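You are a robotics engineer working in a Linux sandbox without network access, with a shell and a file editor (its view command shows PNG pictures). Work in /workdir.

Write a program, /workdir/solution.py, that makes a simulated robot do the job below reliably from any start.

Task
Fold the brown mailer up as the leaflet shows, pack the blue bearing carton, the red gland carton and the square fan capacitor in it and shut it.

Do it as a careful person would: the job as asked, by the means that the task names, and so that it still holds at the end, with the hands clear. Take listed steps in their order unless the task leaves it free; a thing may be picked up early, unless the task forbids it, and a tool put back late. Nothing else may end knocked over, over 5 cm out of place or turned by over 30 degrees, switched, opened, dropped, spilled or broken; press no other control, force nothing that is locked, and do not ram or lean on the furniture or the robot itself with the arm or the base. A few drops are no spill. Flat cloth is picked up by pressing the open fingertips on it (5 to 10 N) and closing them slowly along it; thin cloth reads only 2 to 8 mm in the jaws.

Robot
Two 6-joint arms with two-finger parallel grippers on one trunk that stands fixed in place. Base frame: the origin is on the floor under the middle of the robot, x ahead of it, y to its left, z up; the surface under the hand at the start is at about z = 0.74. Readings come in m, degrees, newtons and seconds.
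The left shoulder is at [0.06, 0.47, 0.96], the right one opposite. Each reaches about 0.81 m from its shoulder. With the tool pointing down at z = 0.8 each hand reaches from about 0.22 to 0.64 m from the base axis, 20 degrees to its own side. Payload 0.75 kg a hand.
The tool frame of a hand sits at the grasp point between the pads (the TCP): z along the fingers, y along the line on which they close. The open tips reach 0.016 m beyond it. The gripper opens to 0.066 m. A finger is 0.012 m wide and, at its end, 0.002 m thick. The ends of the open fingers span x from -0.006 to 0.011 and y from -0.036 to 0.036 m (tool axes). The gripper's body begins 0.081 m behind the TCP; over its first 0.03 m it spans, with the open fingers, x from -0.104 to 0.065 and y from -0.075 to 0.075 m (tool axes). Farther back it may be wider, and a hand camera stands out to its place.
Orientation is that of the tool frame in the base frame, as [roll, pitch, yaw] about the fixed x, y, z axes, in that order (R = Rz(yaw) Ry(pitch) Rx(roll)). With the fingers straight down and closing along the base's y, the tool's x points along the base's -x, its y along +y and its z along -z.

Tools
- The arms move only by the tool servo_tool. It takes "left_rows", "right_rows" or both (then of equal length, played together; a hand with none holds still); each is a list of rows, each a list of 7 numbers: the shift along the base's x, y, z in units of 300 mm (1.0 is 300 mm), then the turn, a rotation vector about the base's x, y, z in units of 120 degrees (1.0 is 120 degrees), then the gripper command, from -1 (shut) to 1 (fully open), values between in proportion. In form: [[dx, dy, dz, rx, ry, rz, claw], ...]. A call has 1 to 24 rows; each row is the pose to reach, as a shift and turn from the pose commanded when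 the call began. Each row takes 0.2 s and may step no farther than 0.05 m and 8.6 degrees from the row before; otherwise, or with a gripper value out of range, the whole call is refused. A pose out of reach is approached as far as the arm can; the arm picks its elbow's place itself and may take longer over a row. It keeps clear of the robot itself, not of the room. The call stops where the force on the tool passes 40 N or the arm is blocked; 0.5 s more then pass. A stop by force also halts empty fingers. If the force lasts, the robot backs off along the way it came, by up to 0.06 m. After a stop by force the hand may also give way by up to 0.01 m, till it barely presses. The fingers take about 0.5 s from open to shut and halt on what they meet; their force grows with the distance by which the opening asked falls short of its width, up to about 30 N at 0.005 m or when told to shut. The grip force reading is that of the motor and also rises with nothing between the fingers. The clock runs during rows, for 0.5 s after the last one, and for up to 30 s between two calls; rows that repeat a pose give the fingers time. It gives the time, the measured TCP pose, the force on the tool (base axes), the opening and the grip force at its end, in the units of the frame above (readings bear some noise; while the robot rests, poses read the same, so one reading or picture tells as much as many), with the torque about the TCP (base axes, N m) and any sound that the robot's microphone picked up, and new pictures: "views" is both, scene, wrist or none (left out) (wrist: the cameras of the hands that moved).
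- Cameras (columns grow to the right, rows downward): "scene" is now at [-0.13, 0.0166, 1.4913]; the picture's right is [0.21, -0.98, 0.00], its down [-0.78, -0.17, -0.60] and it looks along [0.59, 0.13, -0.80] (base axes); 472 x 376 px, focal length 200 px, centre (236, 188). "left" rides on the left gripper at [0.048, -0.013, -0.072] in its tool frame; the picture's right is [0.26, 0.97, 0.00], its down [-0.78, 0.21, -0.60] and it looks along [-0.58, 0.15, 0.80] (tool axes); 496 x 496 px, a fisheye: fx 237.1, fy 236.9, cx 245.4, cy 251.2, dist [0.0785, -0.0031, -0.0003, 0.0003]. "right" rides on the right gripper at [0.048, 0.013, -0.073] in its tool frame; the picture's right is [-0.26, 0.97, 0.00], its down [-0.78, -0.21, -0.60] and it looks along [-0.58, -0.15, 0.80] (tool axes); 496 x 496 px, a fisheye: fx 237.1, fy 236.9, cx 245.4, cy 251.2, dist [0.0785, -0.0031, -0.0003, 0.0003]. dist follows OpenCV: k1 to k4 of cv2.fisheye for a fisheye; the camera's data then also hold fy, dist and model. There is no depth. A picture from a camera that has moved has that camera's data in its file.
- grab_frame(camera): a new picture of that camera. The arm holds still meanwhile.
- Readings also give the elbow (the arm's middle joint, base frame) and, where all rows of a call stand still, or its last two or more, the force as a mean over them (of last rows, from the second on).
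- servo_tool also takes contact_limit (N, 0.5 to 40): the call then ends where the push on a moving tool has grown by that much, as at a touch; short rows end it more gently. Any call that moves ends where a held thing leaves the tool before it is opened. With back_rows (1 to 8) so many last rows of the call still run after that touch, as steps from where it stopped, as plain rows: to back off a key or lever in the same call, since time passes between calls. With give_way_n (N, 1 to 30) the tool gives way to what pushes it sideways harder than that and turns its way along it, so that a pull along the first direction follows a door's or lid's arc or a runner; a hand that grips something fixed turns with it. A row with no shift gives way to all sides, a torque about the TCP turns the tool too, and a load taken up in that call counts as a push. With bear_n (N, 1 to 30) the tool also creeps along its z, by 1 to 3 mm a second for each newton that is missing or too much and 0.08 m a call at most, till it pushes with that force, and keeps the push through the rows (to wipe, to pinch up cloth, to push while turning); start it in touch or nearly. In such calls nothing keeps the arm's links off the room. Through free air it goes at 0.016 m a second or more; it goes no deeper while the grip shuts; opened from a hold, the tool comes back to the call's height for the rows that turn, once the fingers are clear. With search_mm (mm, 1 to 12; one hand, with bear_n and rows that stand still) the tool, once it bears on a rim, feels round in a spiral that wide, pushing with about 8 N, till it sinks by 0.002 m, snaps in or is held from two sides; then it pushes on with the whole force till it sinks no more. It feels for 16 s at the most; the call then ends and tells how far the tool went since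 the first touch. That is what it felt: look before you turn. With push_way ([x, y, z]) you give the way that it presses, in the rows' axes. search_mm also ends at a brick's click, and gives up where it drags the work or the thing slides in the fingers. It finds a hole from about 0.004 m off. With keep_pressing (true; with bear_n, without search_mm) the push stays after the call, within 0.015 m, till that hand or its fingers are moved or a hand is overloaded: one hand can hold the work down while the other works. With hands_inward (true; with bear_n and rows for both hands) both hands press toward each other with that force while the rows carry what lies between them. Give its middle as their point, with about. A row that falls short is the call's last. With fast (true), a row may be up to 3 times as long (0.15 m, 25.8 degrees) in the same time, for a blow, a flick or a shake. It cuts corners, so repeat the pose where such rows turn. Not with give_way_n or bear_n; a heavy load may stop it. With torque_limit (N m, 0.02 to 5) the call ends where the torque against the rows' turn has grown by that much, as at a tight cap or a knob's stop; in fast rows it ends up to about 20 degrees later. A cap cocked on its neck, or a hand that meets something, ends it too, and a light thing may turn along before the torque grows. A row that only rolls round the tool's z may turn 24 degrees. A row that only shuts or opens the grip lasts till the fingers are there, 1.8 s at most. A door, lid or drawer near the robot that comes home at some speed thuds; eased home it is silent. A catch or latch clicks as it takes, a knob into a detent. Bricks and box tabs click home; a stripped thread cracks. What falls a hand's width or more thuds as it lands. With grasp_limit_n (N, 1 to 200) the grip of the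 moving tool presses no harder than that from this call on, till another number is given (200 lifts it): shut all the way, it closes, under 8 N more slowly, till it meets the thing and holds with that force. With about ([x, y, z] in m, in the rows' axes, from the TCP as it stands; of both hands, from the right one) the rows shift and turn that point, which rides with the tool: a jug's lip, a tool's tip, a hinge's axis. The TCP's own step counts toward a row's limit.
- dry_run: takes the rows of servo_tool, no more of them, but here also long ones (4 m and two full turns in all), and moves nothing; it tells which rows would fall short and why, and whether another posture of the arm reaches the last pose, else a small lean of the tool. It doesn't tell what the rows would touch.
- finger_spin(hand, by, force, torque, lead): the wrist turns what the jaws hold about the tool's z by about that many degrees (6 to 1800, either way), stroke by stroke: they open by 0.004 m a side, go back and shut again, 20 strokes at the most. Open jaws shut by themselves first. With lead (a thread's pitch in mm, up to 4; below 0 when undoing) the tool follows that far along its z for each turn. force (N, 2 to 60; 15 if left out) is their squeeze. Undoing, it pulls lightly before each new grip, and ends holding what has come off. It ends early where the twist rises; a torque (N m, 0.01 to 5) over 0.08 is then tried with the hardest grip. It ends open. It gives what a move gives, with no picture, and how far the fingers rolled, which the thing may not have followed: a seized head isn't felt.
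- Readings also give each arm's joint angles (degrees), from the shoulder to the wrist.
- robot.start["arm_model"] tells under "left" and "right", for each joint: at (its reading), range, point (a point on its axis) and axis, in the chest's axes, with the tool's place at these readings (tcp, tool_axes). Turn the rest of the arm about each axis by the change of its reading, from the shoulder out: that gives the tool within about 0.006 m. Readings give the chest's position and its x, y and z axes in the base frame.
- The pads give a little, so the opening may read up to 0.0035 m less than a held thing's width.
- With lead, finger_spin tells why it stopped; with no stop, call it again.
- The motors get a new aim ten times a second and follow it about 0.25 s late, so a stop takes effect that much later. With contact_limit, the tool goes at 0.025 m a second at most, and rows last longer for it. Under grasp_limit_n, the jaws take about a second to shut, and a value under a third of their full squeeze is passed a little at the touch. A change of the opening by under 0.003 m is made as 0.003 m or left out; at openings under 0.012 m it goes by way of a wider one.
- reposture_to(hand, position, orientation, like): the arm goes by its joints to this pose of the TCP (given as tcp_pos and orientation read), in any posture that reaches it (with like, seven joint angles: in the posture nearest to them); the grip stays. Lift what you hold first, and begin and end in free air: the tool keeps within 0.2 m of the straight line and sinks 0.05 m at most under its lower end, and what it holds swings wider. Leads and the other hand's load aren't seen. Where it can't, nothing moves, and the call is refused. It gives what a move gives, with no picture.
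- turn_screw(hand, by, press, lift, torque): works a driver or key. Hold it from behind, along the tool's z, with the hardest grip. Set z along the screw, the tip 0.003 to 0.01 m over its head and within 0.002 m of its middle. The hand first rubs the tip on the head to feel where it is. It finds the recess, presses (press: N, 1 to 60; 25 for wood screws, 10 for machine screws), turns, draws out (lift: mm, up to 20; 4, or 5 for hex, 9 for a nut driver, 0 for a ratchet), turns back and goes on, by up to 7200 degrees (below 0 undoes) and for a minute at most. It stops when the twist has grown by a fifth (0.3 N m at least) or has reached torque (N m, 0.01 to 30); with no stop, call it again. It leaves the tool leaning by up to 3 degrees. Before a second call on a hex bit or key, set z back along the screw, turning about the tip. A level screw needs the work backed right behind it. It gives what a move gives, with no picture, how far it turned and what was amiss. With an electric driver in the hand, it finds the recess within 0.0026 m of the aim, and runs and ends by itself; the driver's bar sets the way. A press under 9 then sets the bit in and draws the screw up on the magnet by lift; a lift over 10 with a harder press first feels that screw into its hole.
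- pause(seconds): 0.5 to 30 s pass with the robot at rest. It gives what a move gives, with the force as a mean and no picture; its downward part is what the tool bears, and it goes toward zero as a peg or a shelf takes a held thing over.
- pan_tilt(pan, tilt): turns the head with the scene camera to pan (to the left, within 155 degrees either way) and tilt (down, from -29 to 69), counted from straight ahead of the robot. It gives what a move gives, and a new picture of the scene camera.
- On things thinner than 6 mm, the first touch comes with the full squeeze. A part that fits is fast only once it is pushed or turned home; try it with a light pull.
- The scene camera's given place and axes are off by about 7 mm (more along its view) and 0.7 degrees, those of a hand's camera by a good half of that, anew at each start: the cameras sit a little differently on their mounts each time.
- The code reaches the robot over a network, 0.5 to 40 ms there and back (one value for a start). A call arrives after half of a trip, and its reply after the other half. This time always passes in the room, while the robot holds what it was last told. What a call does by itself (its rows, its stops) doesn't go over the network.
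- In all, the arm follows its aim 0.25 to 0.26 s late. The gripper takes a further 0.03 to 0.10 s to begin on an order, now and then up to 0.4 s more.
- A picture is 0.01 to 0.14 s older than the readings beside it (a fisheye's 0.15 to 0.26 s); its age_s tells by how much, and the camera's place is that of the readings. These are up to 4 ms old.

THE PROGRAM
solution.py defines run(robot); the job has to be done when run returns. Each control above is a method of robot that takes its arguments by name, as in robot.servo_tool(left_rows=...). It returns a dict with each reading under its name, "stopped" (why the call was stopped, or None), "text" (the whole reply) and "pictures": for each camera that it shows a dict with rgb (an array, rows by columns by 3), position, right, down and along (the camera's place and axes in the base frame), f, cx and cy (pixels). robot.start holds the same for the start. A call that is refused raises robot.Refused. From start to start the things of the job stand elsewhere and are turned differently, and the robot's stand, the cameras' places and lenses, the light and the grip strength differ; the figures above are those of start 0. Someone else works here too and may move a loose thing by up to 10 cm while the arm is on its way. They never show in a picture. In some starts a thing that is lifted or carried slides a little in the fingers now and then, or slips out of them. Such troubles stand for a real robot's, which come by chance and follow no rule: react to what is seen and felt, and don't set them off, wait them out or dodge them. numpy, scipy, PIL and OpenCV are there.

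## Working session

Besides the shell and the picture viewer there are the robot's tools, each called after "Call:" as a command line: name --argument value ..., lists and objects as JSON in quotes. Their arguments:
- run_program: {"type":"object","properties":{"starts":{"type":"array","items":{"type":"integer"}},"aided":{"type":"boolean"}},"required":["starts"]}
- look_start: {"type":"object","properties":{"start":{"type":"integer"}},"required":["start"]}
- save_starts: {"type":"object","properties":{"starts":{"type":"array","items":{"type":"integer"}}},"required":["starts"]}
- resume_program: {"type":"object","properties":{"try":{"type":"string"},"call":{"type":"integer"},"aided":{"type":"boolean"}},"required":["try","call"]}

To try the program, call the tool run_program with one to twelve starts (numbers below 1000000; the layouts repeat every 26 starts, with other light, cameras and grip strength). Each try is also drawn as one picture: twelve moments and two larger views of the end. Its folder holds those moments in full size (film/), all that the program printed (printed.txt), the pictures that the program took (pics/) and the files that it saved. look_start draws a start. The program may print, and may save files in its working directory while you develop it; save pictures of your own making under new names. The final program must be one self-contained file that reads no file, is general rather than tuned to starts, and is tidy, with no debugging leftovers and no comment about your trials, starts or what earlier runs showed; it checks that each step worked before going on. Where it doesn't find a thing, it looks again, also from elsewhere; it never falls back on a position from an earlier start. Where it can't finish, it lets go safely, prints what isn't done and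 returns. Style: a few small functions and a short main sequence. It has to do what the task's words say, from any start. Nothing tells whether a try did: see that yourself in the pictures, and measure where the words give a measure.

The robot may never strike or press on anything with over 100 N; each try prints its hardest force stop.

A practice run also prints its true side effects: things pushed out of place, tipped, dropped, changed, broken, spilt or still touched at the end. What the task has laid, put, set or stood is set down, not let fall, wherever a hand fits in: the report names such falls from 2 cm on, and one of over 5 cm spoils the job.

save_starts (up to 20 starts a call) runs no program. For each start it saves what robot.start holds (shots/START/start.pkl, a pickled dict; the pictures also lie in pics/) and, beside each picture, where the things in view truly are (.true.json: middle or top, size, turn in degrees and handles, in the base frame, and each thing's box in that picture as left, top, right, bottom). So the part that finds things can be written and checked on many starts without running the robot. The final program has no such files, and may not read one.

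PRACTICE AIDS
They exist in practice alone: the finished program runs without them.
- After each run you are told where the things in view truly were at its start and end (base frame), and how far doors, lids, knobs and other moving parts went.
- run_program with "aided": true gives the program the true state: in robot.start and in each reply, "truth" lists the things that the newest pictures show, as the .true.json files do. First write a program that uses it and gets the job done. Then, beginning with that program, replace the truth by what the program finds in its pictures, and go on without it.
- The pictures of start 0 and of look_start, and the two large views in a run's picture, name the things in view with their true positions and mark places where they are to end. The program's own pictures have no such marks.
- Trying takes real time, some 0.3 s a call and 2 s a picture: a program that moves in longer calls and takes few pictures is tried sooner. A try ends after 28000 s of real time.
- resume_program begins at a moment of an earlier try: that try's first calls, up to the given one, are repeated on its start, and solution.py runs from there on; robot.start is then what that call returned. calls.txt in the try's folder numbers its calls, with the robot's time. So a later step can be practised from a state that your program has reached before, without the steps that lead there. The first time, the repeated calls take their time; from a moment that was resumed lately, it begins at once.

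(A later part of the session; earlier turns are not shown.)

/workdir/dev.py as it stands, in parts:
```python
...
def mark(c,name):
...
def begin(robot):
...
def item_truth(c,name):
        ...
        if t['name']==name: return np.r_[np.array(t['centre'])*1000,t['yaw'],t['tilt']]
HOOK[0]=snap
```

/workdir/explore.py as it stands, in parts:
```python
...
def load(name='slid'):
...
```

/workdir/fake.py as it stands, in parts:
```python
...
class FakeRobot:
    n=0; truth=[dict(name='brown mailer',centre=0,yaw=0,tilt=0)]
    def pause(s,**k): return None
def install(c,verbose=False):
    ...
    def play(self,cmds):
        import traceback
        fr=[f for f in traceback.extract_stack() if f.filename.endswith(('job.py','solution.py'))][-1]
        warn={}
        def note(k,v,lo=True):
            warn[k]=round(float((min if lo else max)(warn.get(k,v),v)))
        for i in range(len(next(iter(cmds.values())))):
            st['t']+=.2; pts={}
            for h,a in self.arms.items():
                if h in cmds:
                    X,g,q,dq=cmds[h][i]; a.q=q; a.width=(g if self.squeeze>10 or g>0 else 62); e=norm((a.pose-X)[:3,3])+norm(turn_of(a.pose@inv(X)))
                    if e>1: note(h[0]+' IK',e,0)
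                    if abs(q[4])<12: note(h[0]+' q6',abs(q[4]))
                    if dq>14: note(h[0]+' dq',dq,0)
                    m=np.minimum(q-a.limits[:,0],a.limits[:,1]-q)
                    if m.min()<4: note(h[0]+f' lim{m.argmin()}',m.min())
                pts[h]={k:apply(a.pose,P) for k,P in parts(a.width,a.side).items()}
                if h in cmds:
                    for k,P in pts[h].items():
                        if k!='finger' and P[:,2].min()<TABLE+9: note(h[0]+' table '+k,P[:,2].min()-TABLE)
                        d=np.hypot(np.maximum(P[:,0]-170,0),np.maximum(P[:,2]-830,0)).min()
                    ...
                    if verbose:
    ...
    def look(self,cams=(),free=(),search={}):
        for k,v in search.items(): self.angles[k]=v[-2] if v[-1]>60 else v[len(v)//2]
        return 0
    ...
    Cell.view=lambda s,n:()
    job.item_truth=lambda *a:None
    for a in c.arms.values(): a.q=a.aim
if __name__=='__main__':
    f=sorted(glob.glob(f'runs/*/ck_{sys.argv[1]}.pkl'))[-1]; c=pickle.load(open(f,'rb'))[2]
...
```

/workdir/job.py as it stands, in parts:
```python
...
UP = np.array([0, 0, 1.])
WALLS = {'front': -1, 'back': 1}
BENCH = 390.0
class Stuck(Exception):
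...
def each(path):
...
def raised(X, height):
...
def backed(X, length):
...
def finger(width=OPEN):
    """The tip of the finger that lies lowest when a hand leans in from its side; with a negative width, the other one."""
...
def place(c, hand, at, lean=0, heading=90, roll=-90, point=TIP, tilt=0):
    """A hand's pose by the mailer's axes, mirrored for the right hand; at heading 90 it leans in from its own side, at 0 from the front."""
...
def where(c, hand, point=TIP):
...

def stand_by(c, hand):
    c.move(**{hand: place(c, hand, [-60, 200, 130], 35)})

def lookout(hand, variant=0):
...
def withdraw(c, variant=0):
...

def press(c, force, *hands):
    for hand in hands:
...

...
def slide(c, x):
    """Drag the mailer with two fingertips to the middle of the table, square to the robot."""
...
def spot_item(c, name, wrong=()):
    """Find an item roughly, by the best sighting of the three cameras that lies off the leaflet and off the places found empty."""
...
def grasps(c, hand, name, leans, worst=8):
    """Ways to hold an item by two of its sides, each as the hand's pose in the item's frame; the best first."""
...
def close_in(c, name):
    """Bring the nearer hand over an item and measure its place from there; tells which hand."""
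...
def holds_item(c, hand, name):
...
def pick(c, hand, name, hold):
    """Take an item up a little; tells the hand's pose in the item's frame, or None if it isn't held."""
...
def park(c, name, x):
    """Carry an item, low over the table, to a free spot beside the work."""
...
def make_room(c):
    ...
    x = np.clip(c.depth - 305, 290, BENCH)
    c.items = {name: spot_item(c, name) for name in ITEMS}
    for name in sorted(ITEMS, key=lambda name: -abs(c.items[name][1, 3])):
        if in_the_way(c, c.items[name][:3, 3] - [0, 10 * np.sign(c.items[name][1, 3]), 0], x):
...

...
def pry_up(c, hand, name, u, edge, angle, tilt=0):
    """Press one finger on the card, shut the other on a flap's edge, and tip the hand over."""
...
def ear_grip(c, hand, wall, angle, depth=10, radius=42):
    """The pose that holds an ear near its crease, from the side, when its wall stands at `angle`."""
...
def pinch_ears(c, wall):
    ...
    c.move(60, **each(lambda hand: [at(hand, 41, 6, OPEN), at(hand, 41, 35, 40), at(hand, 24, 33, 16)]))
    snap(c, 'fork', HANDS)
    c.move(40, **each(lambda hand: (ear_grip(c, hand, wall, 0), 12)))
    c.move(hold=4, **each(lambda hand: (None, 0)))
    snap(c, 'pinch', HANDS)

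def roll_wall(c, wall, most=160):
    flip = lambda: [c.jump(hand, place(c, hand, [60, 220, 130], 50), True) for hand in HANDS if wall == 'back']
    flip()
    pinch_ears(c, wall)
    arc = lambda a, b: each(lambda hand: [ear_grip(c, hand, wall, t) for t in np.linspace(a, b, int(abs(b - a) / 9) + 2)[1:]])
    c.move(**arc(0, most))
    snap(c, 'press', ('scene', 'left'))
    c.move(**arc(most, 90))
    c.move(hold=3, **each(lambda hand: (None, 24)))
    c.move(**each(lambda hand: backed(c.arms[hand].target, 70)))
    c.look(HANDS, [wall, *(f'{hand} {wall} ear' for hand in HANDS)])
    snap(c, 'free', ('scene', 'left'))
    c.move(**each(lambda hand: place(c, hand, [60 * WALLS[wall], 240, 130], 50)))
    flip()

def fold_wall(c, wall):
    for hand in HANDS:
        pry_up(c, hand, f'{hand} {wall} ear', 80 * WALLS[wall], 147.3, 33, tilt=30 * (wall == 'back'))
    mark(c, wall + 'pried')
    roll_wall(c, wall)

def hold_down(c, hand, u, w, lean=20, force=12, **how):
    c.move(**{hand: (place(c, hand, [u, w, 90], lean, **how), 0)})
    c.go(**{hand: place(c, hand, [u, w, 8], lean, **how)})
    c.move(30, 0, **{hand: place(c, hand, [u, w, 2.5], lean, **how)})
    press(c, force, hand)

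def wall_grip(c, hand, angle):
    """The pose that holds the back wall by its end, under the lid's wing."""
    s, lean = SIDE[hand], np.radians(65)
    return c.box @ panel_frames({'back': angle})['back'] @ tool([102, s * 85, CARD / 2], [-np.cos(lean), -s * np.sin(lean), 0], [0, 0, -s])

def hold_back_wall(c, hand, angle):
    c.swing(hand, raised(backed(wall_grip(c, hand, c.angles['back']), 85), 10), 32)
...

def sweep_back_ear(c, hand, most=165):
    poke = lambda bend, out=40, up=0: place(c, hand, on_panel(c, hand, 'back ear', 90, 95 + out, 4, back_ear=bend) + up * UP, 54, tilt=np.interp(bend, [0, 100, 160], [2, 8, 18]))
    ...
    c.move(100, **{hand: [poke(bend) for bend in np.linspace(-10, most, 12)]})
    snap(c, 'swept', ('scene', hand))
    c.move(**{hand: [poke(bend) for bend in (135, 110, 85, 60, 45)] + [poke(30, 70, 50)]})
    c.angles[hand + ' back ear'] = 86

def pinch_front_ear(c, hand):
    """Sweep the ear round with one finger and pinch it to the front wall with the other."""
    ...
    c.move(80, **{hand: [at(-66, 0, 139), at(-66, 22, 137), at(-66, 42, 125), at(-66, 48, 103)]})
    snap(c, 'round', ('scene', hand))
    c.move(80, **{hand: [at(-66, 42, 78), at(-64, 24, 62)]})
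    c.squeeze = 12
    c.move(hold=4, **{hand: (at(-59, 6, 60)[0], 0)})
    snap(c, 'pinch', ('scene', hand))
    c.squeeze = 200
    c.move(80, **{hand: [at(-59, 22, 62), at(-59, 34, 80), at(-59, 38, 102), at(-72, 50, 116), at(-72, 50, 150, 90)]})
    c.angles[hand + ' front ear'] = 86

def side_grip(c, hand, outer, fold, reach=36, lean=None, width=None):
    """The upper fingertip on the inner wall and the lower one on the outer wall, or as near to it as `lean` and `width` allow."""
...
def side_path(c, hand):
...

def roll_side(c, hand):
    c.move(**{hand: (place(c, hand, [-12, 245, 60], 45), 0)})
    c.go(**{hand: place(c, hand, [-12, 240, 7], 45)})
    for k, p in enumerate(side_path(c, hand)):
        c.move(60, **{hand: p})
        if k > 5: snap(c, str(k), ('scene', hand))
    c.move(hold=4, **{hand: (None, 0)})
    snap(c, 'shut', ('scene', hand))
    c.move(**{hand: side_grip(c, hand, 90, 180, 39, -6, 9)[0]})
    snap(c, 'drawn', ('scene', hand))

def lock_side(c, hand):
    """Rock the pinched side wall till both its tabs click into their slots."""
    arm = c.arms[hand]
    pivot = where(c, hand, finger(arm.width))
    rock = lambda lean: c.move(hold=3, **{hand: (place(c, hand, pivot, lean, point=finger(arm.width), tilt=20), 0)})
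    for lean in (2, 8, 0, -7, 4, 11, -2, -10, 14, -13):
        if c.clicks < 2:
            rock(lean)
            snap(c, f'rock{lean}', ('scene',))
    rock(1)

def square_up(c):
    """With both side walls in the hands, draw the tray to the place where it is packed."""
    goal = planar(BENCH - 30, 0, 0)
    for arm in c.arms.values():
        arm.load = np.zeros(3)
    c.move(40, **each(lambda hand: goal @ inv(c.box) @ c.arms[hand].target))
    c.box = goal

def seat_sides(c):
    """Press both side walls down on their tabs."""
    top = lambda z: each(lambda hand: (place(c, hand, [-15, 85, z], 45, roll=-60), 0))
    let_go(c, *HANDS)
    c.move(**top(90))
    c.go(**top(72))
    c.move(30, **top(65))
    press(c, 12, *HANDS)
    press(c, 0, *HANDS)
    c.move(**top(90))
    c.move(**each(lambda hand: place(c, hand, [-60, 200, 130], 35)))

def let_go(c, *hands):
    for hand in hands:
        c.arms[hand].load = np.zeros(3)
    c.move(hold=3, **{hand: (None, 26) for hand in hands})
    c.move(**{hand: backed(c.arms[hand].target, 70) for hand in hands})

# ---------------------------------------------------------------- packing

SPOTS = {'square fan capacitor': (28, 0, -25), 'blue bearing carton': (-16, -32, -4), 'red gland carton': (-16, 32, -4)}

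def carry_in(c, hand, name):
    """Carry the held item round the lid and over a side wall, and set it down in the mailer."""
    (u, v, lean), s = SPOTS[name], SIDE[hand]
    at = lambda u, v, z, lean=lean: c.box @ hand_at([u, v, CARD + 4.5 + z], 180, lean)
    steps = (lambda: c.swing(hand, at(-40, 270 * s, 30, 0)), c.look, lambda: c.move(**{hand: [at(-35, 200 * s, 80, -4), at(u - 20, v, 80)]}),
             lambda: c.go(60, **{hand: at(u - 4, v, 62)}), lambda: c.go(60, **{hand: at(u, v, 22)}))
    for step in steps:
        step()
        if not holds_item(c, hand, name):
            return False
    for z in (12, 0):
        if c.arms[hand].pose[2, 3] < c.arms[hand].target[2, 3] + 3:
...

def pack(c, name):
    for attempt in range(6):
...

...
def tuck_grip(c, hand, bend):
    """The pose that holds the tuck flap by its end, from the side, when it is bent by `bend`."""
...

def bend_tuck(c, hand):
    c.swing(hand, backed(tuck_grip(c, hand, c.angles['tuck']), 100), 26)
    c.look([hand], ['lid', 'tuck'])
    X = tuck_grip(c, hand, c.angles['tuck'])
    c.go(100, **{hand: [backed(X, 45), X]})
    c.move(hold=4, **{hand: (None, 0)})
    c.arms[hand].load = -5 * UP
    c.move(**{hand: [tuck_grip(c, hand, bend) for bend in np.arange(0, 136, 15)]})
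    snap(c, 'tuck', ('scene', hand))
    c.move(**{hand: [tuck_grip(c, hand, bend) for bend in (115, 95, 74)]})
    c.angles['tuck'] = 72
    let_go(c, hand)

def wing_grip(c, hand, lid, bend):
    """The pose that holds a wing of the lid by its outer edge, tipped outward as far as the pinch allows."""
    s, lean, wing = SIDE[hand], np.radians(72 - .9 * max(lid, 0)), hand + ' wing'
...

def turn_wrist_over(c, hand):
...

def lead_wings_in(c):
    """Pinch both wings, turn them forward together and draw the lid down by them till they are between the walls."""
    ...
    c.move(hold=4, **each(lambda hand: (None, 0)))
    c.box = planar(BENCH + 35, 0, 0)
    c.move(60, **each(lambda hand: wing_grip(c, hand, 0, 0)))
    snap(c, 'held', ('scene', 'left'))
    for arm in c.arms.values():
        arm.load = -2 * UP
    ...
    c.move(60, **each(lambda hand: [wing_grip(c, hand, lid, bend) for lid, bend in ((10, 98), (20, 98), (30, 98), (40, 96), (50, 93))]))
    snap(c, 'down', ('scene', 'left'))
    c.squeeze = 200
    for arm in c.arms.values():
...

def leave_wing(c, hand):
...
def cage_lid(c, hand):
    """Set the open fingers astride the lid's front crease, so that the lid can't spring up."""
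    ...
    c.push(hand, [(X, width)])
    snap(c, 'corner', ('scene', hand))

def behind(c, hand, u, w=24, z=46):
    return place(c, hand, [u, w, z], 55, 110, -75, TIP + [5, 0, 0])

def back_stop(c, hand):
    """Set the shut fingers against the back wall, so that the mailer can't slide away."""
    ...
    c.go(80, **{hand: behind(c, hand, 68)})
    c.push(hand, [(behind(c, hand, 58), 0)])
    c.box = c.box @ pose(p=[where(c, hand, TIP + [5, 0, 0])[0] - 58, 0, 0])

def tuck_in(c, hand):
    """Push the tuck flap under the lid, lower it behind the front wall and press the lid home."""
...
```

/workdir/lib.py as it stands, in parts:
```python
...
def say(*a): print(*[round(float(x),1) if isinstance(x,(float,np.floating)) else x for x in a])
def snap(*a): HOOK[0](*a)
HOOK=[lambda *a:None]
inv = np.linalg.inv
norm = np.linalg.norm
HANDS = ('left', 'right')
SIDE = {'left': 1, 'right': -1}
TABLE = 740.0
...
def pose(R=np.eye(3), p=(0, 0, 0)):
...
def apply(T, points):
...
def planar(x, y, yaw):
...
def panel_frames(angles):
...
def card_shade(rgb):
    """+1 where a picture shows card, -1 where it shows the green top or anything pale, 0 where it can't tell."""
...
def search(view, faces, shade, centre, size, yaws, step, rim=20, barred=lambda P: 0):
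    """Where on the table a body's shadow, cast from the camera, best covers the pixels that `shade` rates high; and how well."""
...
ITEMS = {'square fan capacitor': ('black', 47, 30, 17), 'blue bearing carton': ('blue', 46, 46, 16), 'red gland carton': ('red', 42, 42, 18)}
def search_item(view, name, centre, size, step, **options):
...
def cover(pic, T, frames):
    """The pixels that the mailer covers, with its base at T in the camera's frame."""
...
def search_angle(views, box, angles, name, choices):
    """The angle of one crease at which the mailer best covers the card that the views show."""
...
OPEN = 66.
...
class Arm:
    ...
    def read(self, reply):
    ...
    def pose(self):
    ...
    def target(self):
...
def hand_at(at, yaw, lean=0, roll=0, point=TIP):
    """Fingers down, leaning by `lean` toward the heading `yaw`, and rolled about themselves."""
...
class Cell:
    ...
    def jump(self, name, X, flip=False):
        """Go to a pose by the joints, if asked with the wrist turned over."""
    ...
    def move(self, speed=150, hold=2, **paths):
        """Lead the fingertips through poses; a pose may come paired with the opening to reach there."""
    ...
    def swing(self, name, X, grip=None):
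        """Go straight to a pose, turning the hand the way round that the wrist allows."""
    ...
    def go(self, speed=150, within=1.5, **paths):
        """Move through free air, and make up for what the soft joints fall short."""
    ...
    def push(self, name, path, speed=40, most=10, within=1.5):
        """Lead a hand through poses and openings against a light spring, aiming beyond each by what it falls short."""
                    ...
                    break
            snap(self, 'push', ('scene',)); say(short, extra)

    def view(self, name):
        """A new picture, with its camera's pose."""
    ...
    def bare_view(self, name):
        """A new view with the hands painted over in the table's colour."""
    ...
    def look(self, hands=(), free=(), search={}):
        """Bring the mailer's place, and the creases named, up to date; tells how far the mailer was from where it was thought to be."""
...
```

```bash
cd /workdir && cp job.py job_045.py && python3 - <<'E'
s=open('job.py').read()
def rep(a,b,n=1):
    global s
    assert a in s, a
    s=s.replace(a,b,n)
def cut(a,b,new=''):
    global s
    i=s.index(a); j=s.index(b,i) if b else len(s)
    s=s[:i]+new+s[j:]
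cut('def hold_down','def wall_grip')
rep('''def press(c, force, *hands):''','''def pinch(c, *hands):
    """Shut the fingers; tells whether each hand has card between them."""
    c.move(hold=4, **{hand: (None, 0) for hand in hands})
    say('pinch', *[c.arms[hand].width for hand in hands])
    return all(1 < c.arms[hand].width < 22 for hand in hands)

def let_go(c, *hands):
    for hand in hands:
        c.arms[hand].load = np.zeros(3)
    c.move(hold=3, **{hand: (None, 26) for hand in hands})
    c.move(**{hand: backed(c.arms[hand].target, 70) for hand in hands})

def press(c, force, *hands):''')
i=s.rindex('def let_go'); j=s.index('# ----',i); s=s[:i]+s[j:]
# walls
cut("    snap(c, 'fork', HANDS)","def wall_grip",'''    c.move(40, **each(lambda hand: (ear_grip(c, hand, wall, 0), 12)))
    return pinch(c, *HANDS)

def raise_wall(c, wall, most=160):
    """Hold a wall by both ears and roll it far past upright, since the crease springs back."""
    arc = lambda a, b: each(lambda hand: [ear_grip(c, hand, wall, t) for t in np.linspace(a, b, int(abs(b - a) / 9) + 2)[1:]])
    c.move(**arc(0, most))
    snap(c, 'over', ('scene',))
    c.move(**arc(most, 90))
    let_go(c, *HANDS)
    c.angles.update({wall: 84, f'left {wall} ear': -5, f'right {wall} ear': -5})
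    c.look(HANDS, [f'{hand} {wall} ear' for hand in HANDS], {wall: np.arange(0, 100, 12)})
    snap(c, 'free', ('scene', 'left'))

def fold_wall(c, wall):
    flip = lambda: [c.jump(hand, place(c, hand, [60, 220, 130], 50), True) for hand in HANDS if wall == 'back']
    stand_by(c, *HANDS)
    for hand in HANDS:
        pry_up(c, hand, f'{hand} {wall} ear', 80 * WALLS[wall], 147.3, 33, tilt=30 * (wall == 'back'))
    mark(c, wall + 'pried')
    flip()
    for _ in range(3):
        if pinch_ears(c, wall):
            break
        let_go(c, *HANDS)
    else:
        raise Stuck(f'the ears of the {wall} wall could not be held')
    raise_wall(c, wall)
    c.move(**each(lambda hand: place(c, hand, [60 * WALLS[wall], 240, 130], 50)))
    flip()
    if c.angles[wall] < 70:
        raise Stuck(f'the {wall} wall would not stay up')

''')
rep('''def stand_by(c, hand):
    c.move(**{hand: place(c, hand, [-60, 200, 130], 35)})''','''def stand_by(c, *hands):
    c.move(**{hand: place(c, hand, [-60, 200, 130], 35) for hand in hands})''')
cut("def hold_back_wall","def sweep_back_ear",'''def hold_back_wall(c, hand, angle=86):
    for _ in range(3):
        c.swing(hand, raised(backed(wall_grip(c, hand, c.angles['back']), 85), 10), 32)
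        c.look(HANDS, ['back', 'lid'])
        c.go(80, **{hand: [backed(wall_grip(c, hand, c.angles['back']), length) for length in (50, 0)]})
        if pinch(c, hand):
            c.arms[hand].load, c.angles['back'] = -7 * UP, angle
            return c.move(**{hand: wall_grip(c, hand, angle)})
        let_go(c, hand)
    raise Stuck('the back wall could not be held')

''')
rep("    snap(c, 'round', ('scene', hand))\n","")
rep("    snap(c, 'swept', ('scene', hand))\n","    snap(c, 'swept', ('scene',))\n")
rep('''    snap(c, 'pinch', ('scene', hand))
    c.squeeze = 200
''','''    snap(c, 'pinch', ('scene',))
    c.squeeze, pinched = 200, c.arms[hand].width > 4
''')
rep('''    c.angles[hand + ' front ear'] = 86
''','''    return pinched

def fold_ears(c, hand):
    front, back, pinched = hand + ' front ear', hand + ' back ear', False
    c.look([hand], ['front', 'back', front, back, hand + ' inner'])
    for _ in range(3):
        if c.angles[back] < 45:
            sweep_back_ear(c, hand)
        pinched = pinched or pinch_front_ear(c, hand)
        c.angles[front] = 86 * pinched
        stand_by(c, hand)
        c.look([hand], ['front', 'back'], {back: (86, 0, 25)})
        snap(c, 'ears', ('scene', hand))
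        if pinched and c.angles[back] > 45:
            return
    raise Stuck(f'the {hand} ears would not fold in')
''')
cut("def roll_side","def square_up",'''def roll_side(c, hand):
    """Raise the side wall with one finger and roll its inner half over the ears with the other."""
    c.move(**{hand: (place(c, hand, [-12, 245, 60], 45), 0)})
    c.go(**{hand: place(c, hand, [-12, 240, 7], 45)})
    for grip in side_path(c, hand):
        c.move(60, **{hand: grip})
    pinch(c, hand)
    snap(c, 'shut', ('scene', hand))
    c.move(**{hand: side_grip(c, hand, 90, 180, 39, -6, 9)[0]})

def lock_side(c, hand):
    """Rock the pinched side wall till both its tabs click into their slots."""
    arm = c.arms[hand]
    pivot = where(c, hand, finger(arm.width))
    rock = lambda lean: c.move(hold=3, **{hand: (place(c, hand, pivot, lean, point=finger(arm.width), tilt=20), 0)})
    for lean in (2, 8, 0, -7, 4, 11, -2, -10, 14, -13):
        if c.clicks < 2:
            rock(lean)
            snap(c, f'rock{lean}', ('scene',))
    rock(1)

def fold_side(c, hand):
    fold_ears(c, hand)
    mark(c, hand + 'ears')
    c.clicks = 0
    roll_side(c, hand)
    lock_side(c, hand)
    if c.clicks < 2:
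        raise Stuck(f'the tabs of the {hand} side would not click in')
    c.angles.update({f'{hand} {name}': 90 for name in ('outer', 'top', 'inner', 'front ear', 'back ear')})

''')
rep('''    c.move(**top(90))
    c.move(**each(lambda hand: place(c, hand, [-60, 200, 130], 35)))
''','''    c.move(**top(90))
    stand_by(c, *HANDS)

def fold_tray(c):
    stand_by(c, *HANDS)
    for hand in HANDS:
        pry_up(c, hand, hand + ' inner', 0, 229.7, 45)
    mark(c, 'inner')
    fold_wall(c, 'back')
    slide(c, BENCH)
    mark(c, 'back')
    fold_wall(c, 'front')
    stand_by(c, 'left')
    mark(c, 'walls')
    hold_back_wall(c, 'right')
    fold_side(c, 'left')
    mark(c, 'leftside')
    press(c, 7, 'left')
    let_go(c, 'right')
    c.swing('right', place(c, 'right', [-60, 200, 130], 35))
    fold_side(c, 'right')
    mark(c, 'sides')
    c.angles.update(front=89, back=89)
    square_up(c)
    seat_sides(c)
    c.look(HANDS, ['lid'])
    snap(c, 'tray', ('scene', 'left', 'right'))
    withdraw(c)
''')
# packing
rep("SPOTS = {'square fan capacitor': (28, 0, -25), 'blue bearing carton': (-16, -32, -4), 'red gland carton': (-16, 32, -4)}","SPOTS = {'blue bearing carton': (-18, -32, -4), 'red gland carton': (-18, 32, -4), 'square fan capacitor': (28, 0, -25)}")
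rep('''        if not holds_item(c, hand, name):
            return False
    for z in (12, 0):''','''        if c.arms[hand].width < 20:
            return False
    for z in (12, 0):''')
cut("def pack(","# ----",'''def fell_inside(c, hand, name):
    """Look for an item that slipped from the fingers below where the hand stopped; tells whether it lies in the mailer."""
    below = c.arms[hand].pose[:2, 3]
    c.move(**{hand: (pose(p=[0, 0, TABLE + 100 - c.arms[hand].target[2, 3]]) @ c.arms[hand].target, OPEN)})
    c.items[name] = search_item(c.bare_view(hand), name, below, 70, 2)[0]
    say('fell', name, c.items[name][:2, 3], item_truth(c, name))
    c.move(**{hand: c.box @ hand_at([-40, 270 * SIDE[hand], 105], 180)})
    return (abs(apply(inv(c.box), c.items[name][:3, 3])[:2]) < [55, 90]).all()

def pack(c, name):
    for attempt in range(6):
        hand = close_in(c, name)
        holds = grasps(c, hand, name, SPOTS[name][2:], attempt)
        if not holds:
            park(c, name, BENCH)
        elif pick(c, hand, name, holds[0]) is not None:
            done = carry_in(c, hand, name)
            c.squeeze, c.carrying = 200, False
            done = done or fell_inside(c, hand, name)
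            c.swing(hand, lookout(hand), OPEN)
            if done:
                del c.items[name]
                return
    raise Stuck(f'the {name} could not be packed')

''')
# lid
cut("def bend_tuck","def wing_grip",'''def bend_tuck(c, hand):
    for _ in range(3):
        c.swing(hand, backed(tuck_grip(c, hand, c.angles['tuck']), 100), 26)
        c.look([hand], ['lid', 'tuck'])
        X = tuck_grip(c, hand, c.angles['tuck'])
        c.go(100, **{hand: [backed(X, 45), X]})
        if pinch(c, hand):
            c.arms[hand].load = -5 * UP
            c.move(**{hand: [tuck_grip(c, hand, bend) for bend in (*range(0, 136, 15), 115, 95, 74)]})
            c.angles['tuck'] = 60
            return let_go(c, hand)
        let_go(c, hand)
    raise Stuck('the tuck flap could not be held')

''')
cut("def lead_wings_in","    c.box = planar(BENCH + 35",'''def pinch_wings(c):
    for hand in HANDS:
        turn_wrist_over(c, hand)
        c.swing(hand, backed(wing_grip(c, hand, 0, 0), 80), 36)
    for _ in range(3):
        c.look(HANDS, ['lid', 'tuck'])
        c.go(100, **each(lambda hand: [(backed(wing_grip(c, hand, c.angles['lid'], 0), length), 36) for length in (40, 0)]))
        if pinch(c, *HANDS):
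            return
        let_go(c, *HANDS)
    raise Stuck('the wings of the lid could not be held')

def lead_wings_in(c):
    """Turn both wings forward together and draw the lid down by them till they are between the walls."""
''')
rep("c.box = planar(BENCH + 35, 0, 0)","c.box = planar(BENCH + 35, 8, 0)")
rep("    snap(c, 'held', ('scene', 'left'))\n","")
rep("    snap(c, 'down', ('scene', 'left'))\n","    snap(c, 'down', ('scene',))\n")
rep("def behind(c, hand, u, w=24, z=46):","def behind(c, hand, u, w=24, z=42):")
rep("    c.push(hand, [(behind(c, hand, 58), 0)])\n","    c.move(20, **{hand: behind(c, hand, 58)})\n")
rep("    snap(c, 'corner', ('scene', hand))\n","    snap(c, 'corner', ('scene',))\n")
s+='''
def shut_lid(c):
    c.angles.update(lid=0, tuck=0)
    bend_tuck(c, 'right')
    mark(c, 'tucked')
    pinch_wings(c)
    lead_wings_in(c)
    mark(c, 'led')
    leave_wing(c, 'right')
    cage_lid(c, 'right')
    leave_wing(c, 'left')
    stand_by(c, 'left')
    c.look(['left'], ['lid', 'tuck'])
    back_stop(c, 'left')
    mark(c, 'caged')
    tuck_in(c, 'right')
    c.move(left=[behind(c, 'left', 72, 40, 60), behind(c, 'left', 75, 170, 100)])
    stand_by(c, *HANDS)
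    c.look(HANDS)
    lid = search_angle([c.view(name) for name in ('scene', *HANDS)], c.box, c.angles, 'lid', np.arange(90, 0, -10))
    say('lid', lid)
    snap(c, 'end', ('scene', 'left', 'right'))
    if lid < 80:
        raise Stuck('the lid would not stay shut')

# ---------------------------------------------------------------- the job

def stand_clear(c):
    """Open both hands, draw them back along the fingers and take them up out of the way."""
    c.squeeze, c.carrying = 200, False
    let_go(c, *HANDS)
    c.move(**each(lambda hand: raised(c.arms[hand].target, max(TABLE + 160 - c.arms[hand].target[2, 3], 0))))

def run(robot):
    c = Cell(robot)
    c, at = begin(robot)  # dev
    steps = [('find the mailer', find_blank), ('make room', make_room), ('fold the mailer', fold_tray),
             *[(f'pack the {name}', lambda c, name=name: pack(c, name)) for name in SPOTS], ('shut the mailer', shut_lid)]
    steps = steps[int(at[4:]) + 1 if at else 0:]  # dev
    try:
        while steps:
            steps[0][1](c)
            steps.pop(0)
            mark(c, f'step{6 - len(steps)}')
        withdraw(c)
    except (Stuck, robot.Refused) as trouble:
        print(f'Stopped because {trouble}. Not done:', ', '.join(name for name, _ in steps))
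        stand_clear(c)
'''
rep('''    c.items = {name: spot_item(c, name) for name in ITEMS}
    for name in sorted''','''    c.items = {name: spot_item(c, name) for name in ITEMS}
    for name in sorted''')
open('job.py','w').write(s)
s=open('lib.py').read()
rep("            snap(self, 'push', ('scene',)); say(short, extra)\n","            say('push', short, extra)\n")
rep("def snap(*a): HOOK[0](*a)\nHOOK=[lambda *a:None]\n","")
open('lib.py','w').write(s)
s=open('dev.py').read()
rep("HOOK[0]=snap\n","")
open('dev.py','w').write(s)
E
cat > solution.py <<'E'
import sys; sys.path.insert(0,'/workdir')
from job import *
E
cat > t19.py <<'E'
# check of the lid test on saved views
import pickle,glob
from lib import *
for f in ('runs/045_start25/snap_089_end.pkl','runs/043_start25/snap_085_end.pkl',*glob.glob('runs/042_start25/snap_*_end.pkl')):
    pics,box,arms,T,ang=pickle.load(open(f,'rb')); ang.update(lid=90,tuck=90)
    views=list(pics.values()); shades=[card_shade(p['rgb'].astype(np.float32)) for p,_ in views]
    print(f,T.get('lid'),[int(sum((cover(p,inv(C)@box,panel_frames({**ang,'lid':a}))*s).sum() for (p,C),s in zip(views,shades))) for a in np.arange(90,0,-10)])
for f in glob.glob('runs/03[014]_start25/snap_*_ears.pkl')+glob.glob('runs/034_start25/snap_*_held.pkl'):
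    pics,box,arms,T,ang=pickle.load(open(f,'rb')); h='right' if '034' in f else 'left'
    views=list(pics.values()); shades=[card_shade(p['rgb'].astype(np.float32)) for p,_ in views]
    print(f,list(pics),T.get(h[0].upper()+'backE'),[int(sum((cover(p,inv(C)@box,panel_frames({**ang,h+' back ear':a}))*s).sum() for (p,C),s in zip(views,shades))) for a in (86,70,50,25,0)])
E
python3 t19.py
```

```text
runs/045_start25/snap_089_end.pkl 91.3 [26761, 26184, 25039, 23888, 22642, 18527, 16095, 14982, 14437]
runs/043_start25/snap_085_end.pkl 64.8 [14946, 15181, 15508, 15408, 14749, 13755, 13025, 12328, 11678]
runs/042_start25/snap_086_end.pkl 61.5 [11366, 11944, 12590, 12833, 12399, 10958, 8637, 6948, 5367]
runs/034_start25/snap_037_ears.pkl ['scene', 'right'] None [31427, 31426, 31405, 30932, 30256]
runs/030_start25/snap_015_ears.pkl ['scene'] None [6199, 6189, 6170, 6135, 6104]
runs/031_start25/snap_015_ears.pkl ['scene', 'left'] None [34362, 34356, 34338, 33685, 32852]
runs/034_start25/snap_033_held.pkl ['scene', 'right'] None [32212, 32244, 32271, 32845, 33548]
```

```bash
cd /workdir && python3 - <<'E'
s=open('fake.py').read()
s=s.replace("a.width=(g if self.squeeze>10 or g>0 else 62)","a.width=(g if g>0 else 62 if self.squeeze<5 else 45 if self.carrying else 7); self.clicks+=1")
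s=s.replace("for k,v in search.items(): self.angles[k]=v[-2] if v[-1]>60 else v[len(v)//2]","for k,v in search.items(): self.angles[k]=86")
s=s.replace("    job.item_truth=lambda *a:None\n","    job.item_truth=lambda *a:None\n    job.search_angle=lambda *a:90\n")
s=s.replace("    n=0; truth=","    n=0; Refused=KeyboardInterrupt; truth=")
open('fake.py','w').write(s)
E
cp solution.py sol_main.py; cat > solution.py <<'E'
import sys; sys.path.insert(0,'/workdir')
from job import *
def run(robot):
    c,at=begin(robot)
    fold_tray(c)
    for name in SPOTS: pack(c,name)
    shut_lid(c)
    withdraw(c); stand_clear(c)
E
time python3 fake.py slid; cp sol_main.py solution.py
```

```text
MARK inner 17
  pry_up:261 {'l dq': 16}
  stand_by:46 {'l dq': 16}
  pry_up:261 {'r dq': 15}
  stand_by:46 {'r dq': 15}
MARK backpried 33
jump left [  14.5   12.8  127.2 -106.9  -49.2  140.9]
jump right [  16.2   14.9  124.2 -112.8  -53.4  144.4]
jump left [ 14.5  12.8 127.2  73.1  52.6 -39.1]
jump right [ 16.2  14.9 124.2  67.2  52.  -35.6]
  slide:98 {'l dq': 15}
MARK back 56
MARK frontpried 71
MARK walls 91
MARK leftears 114
  roll_side:408 {'l dq': 16}
  roll_side:408 {'l dq': 21}
MARK leftside 123
MARK rightears 146
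  roll_side:408 {'r dq': 16}
  roll_side:408 {'r dq': 21}
MARK sides 155
  seat_sides:446 {'l dq': 22, 'r dq': 22}
MARK tucked 264
jump left [   0.3   12.6  130.4 -107.   -64.2   84.6]
jump right [   1.7   12.2  131.4 -110.3  -66.5   86.8]
  lead_wings_in:582 {'hands': 18}
  lead_wings_in:584 {'hands': 18, 'l plate wrist': 13, 'r plate wrist': 13}
MARK led 283
  leave_wing:596 {'r plate wrist': 14}
jump right [  2.7  20.7 116.6  67.8  66.7 -86.4]
  leave_wing:596 {'l plate wrist': 14}
  leave_wing:597 {'l dq': 14}
jump left [ -1.1  21.  115.6  69.7  70.7 -89.3]
MARK caged 308
real	0m10.167s
user	0m10.281s
sys	0m0.064s
```

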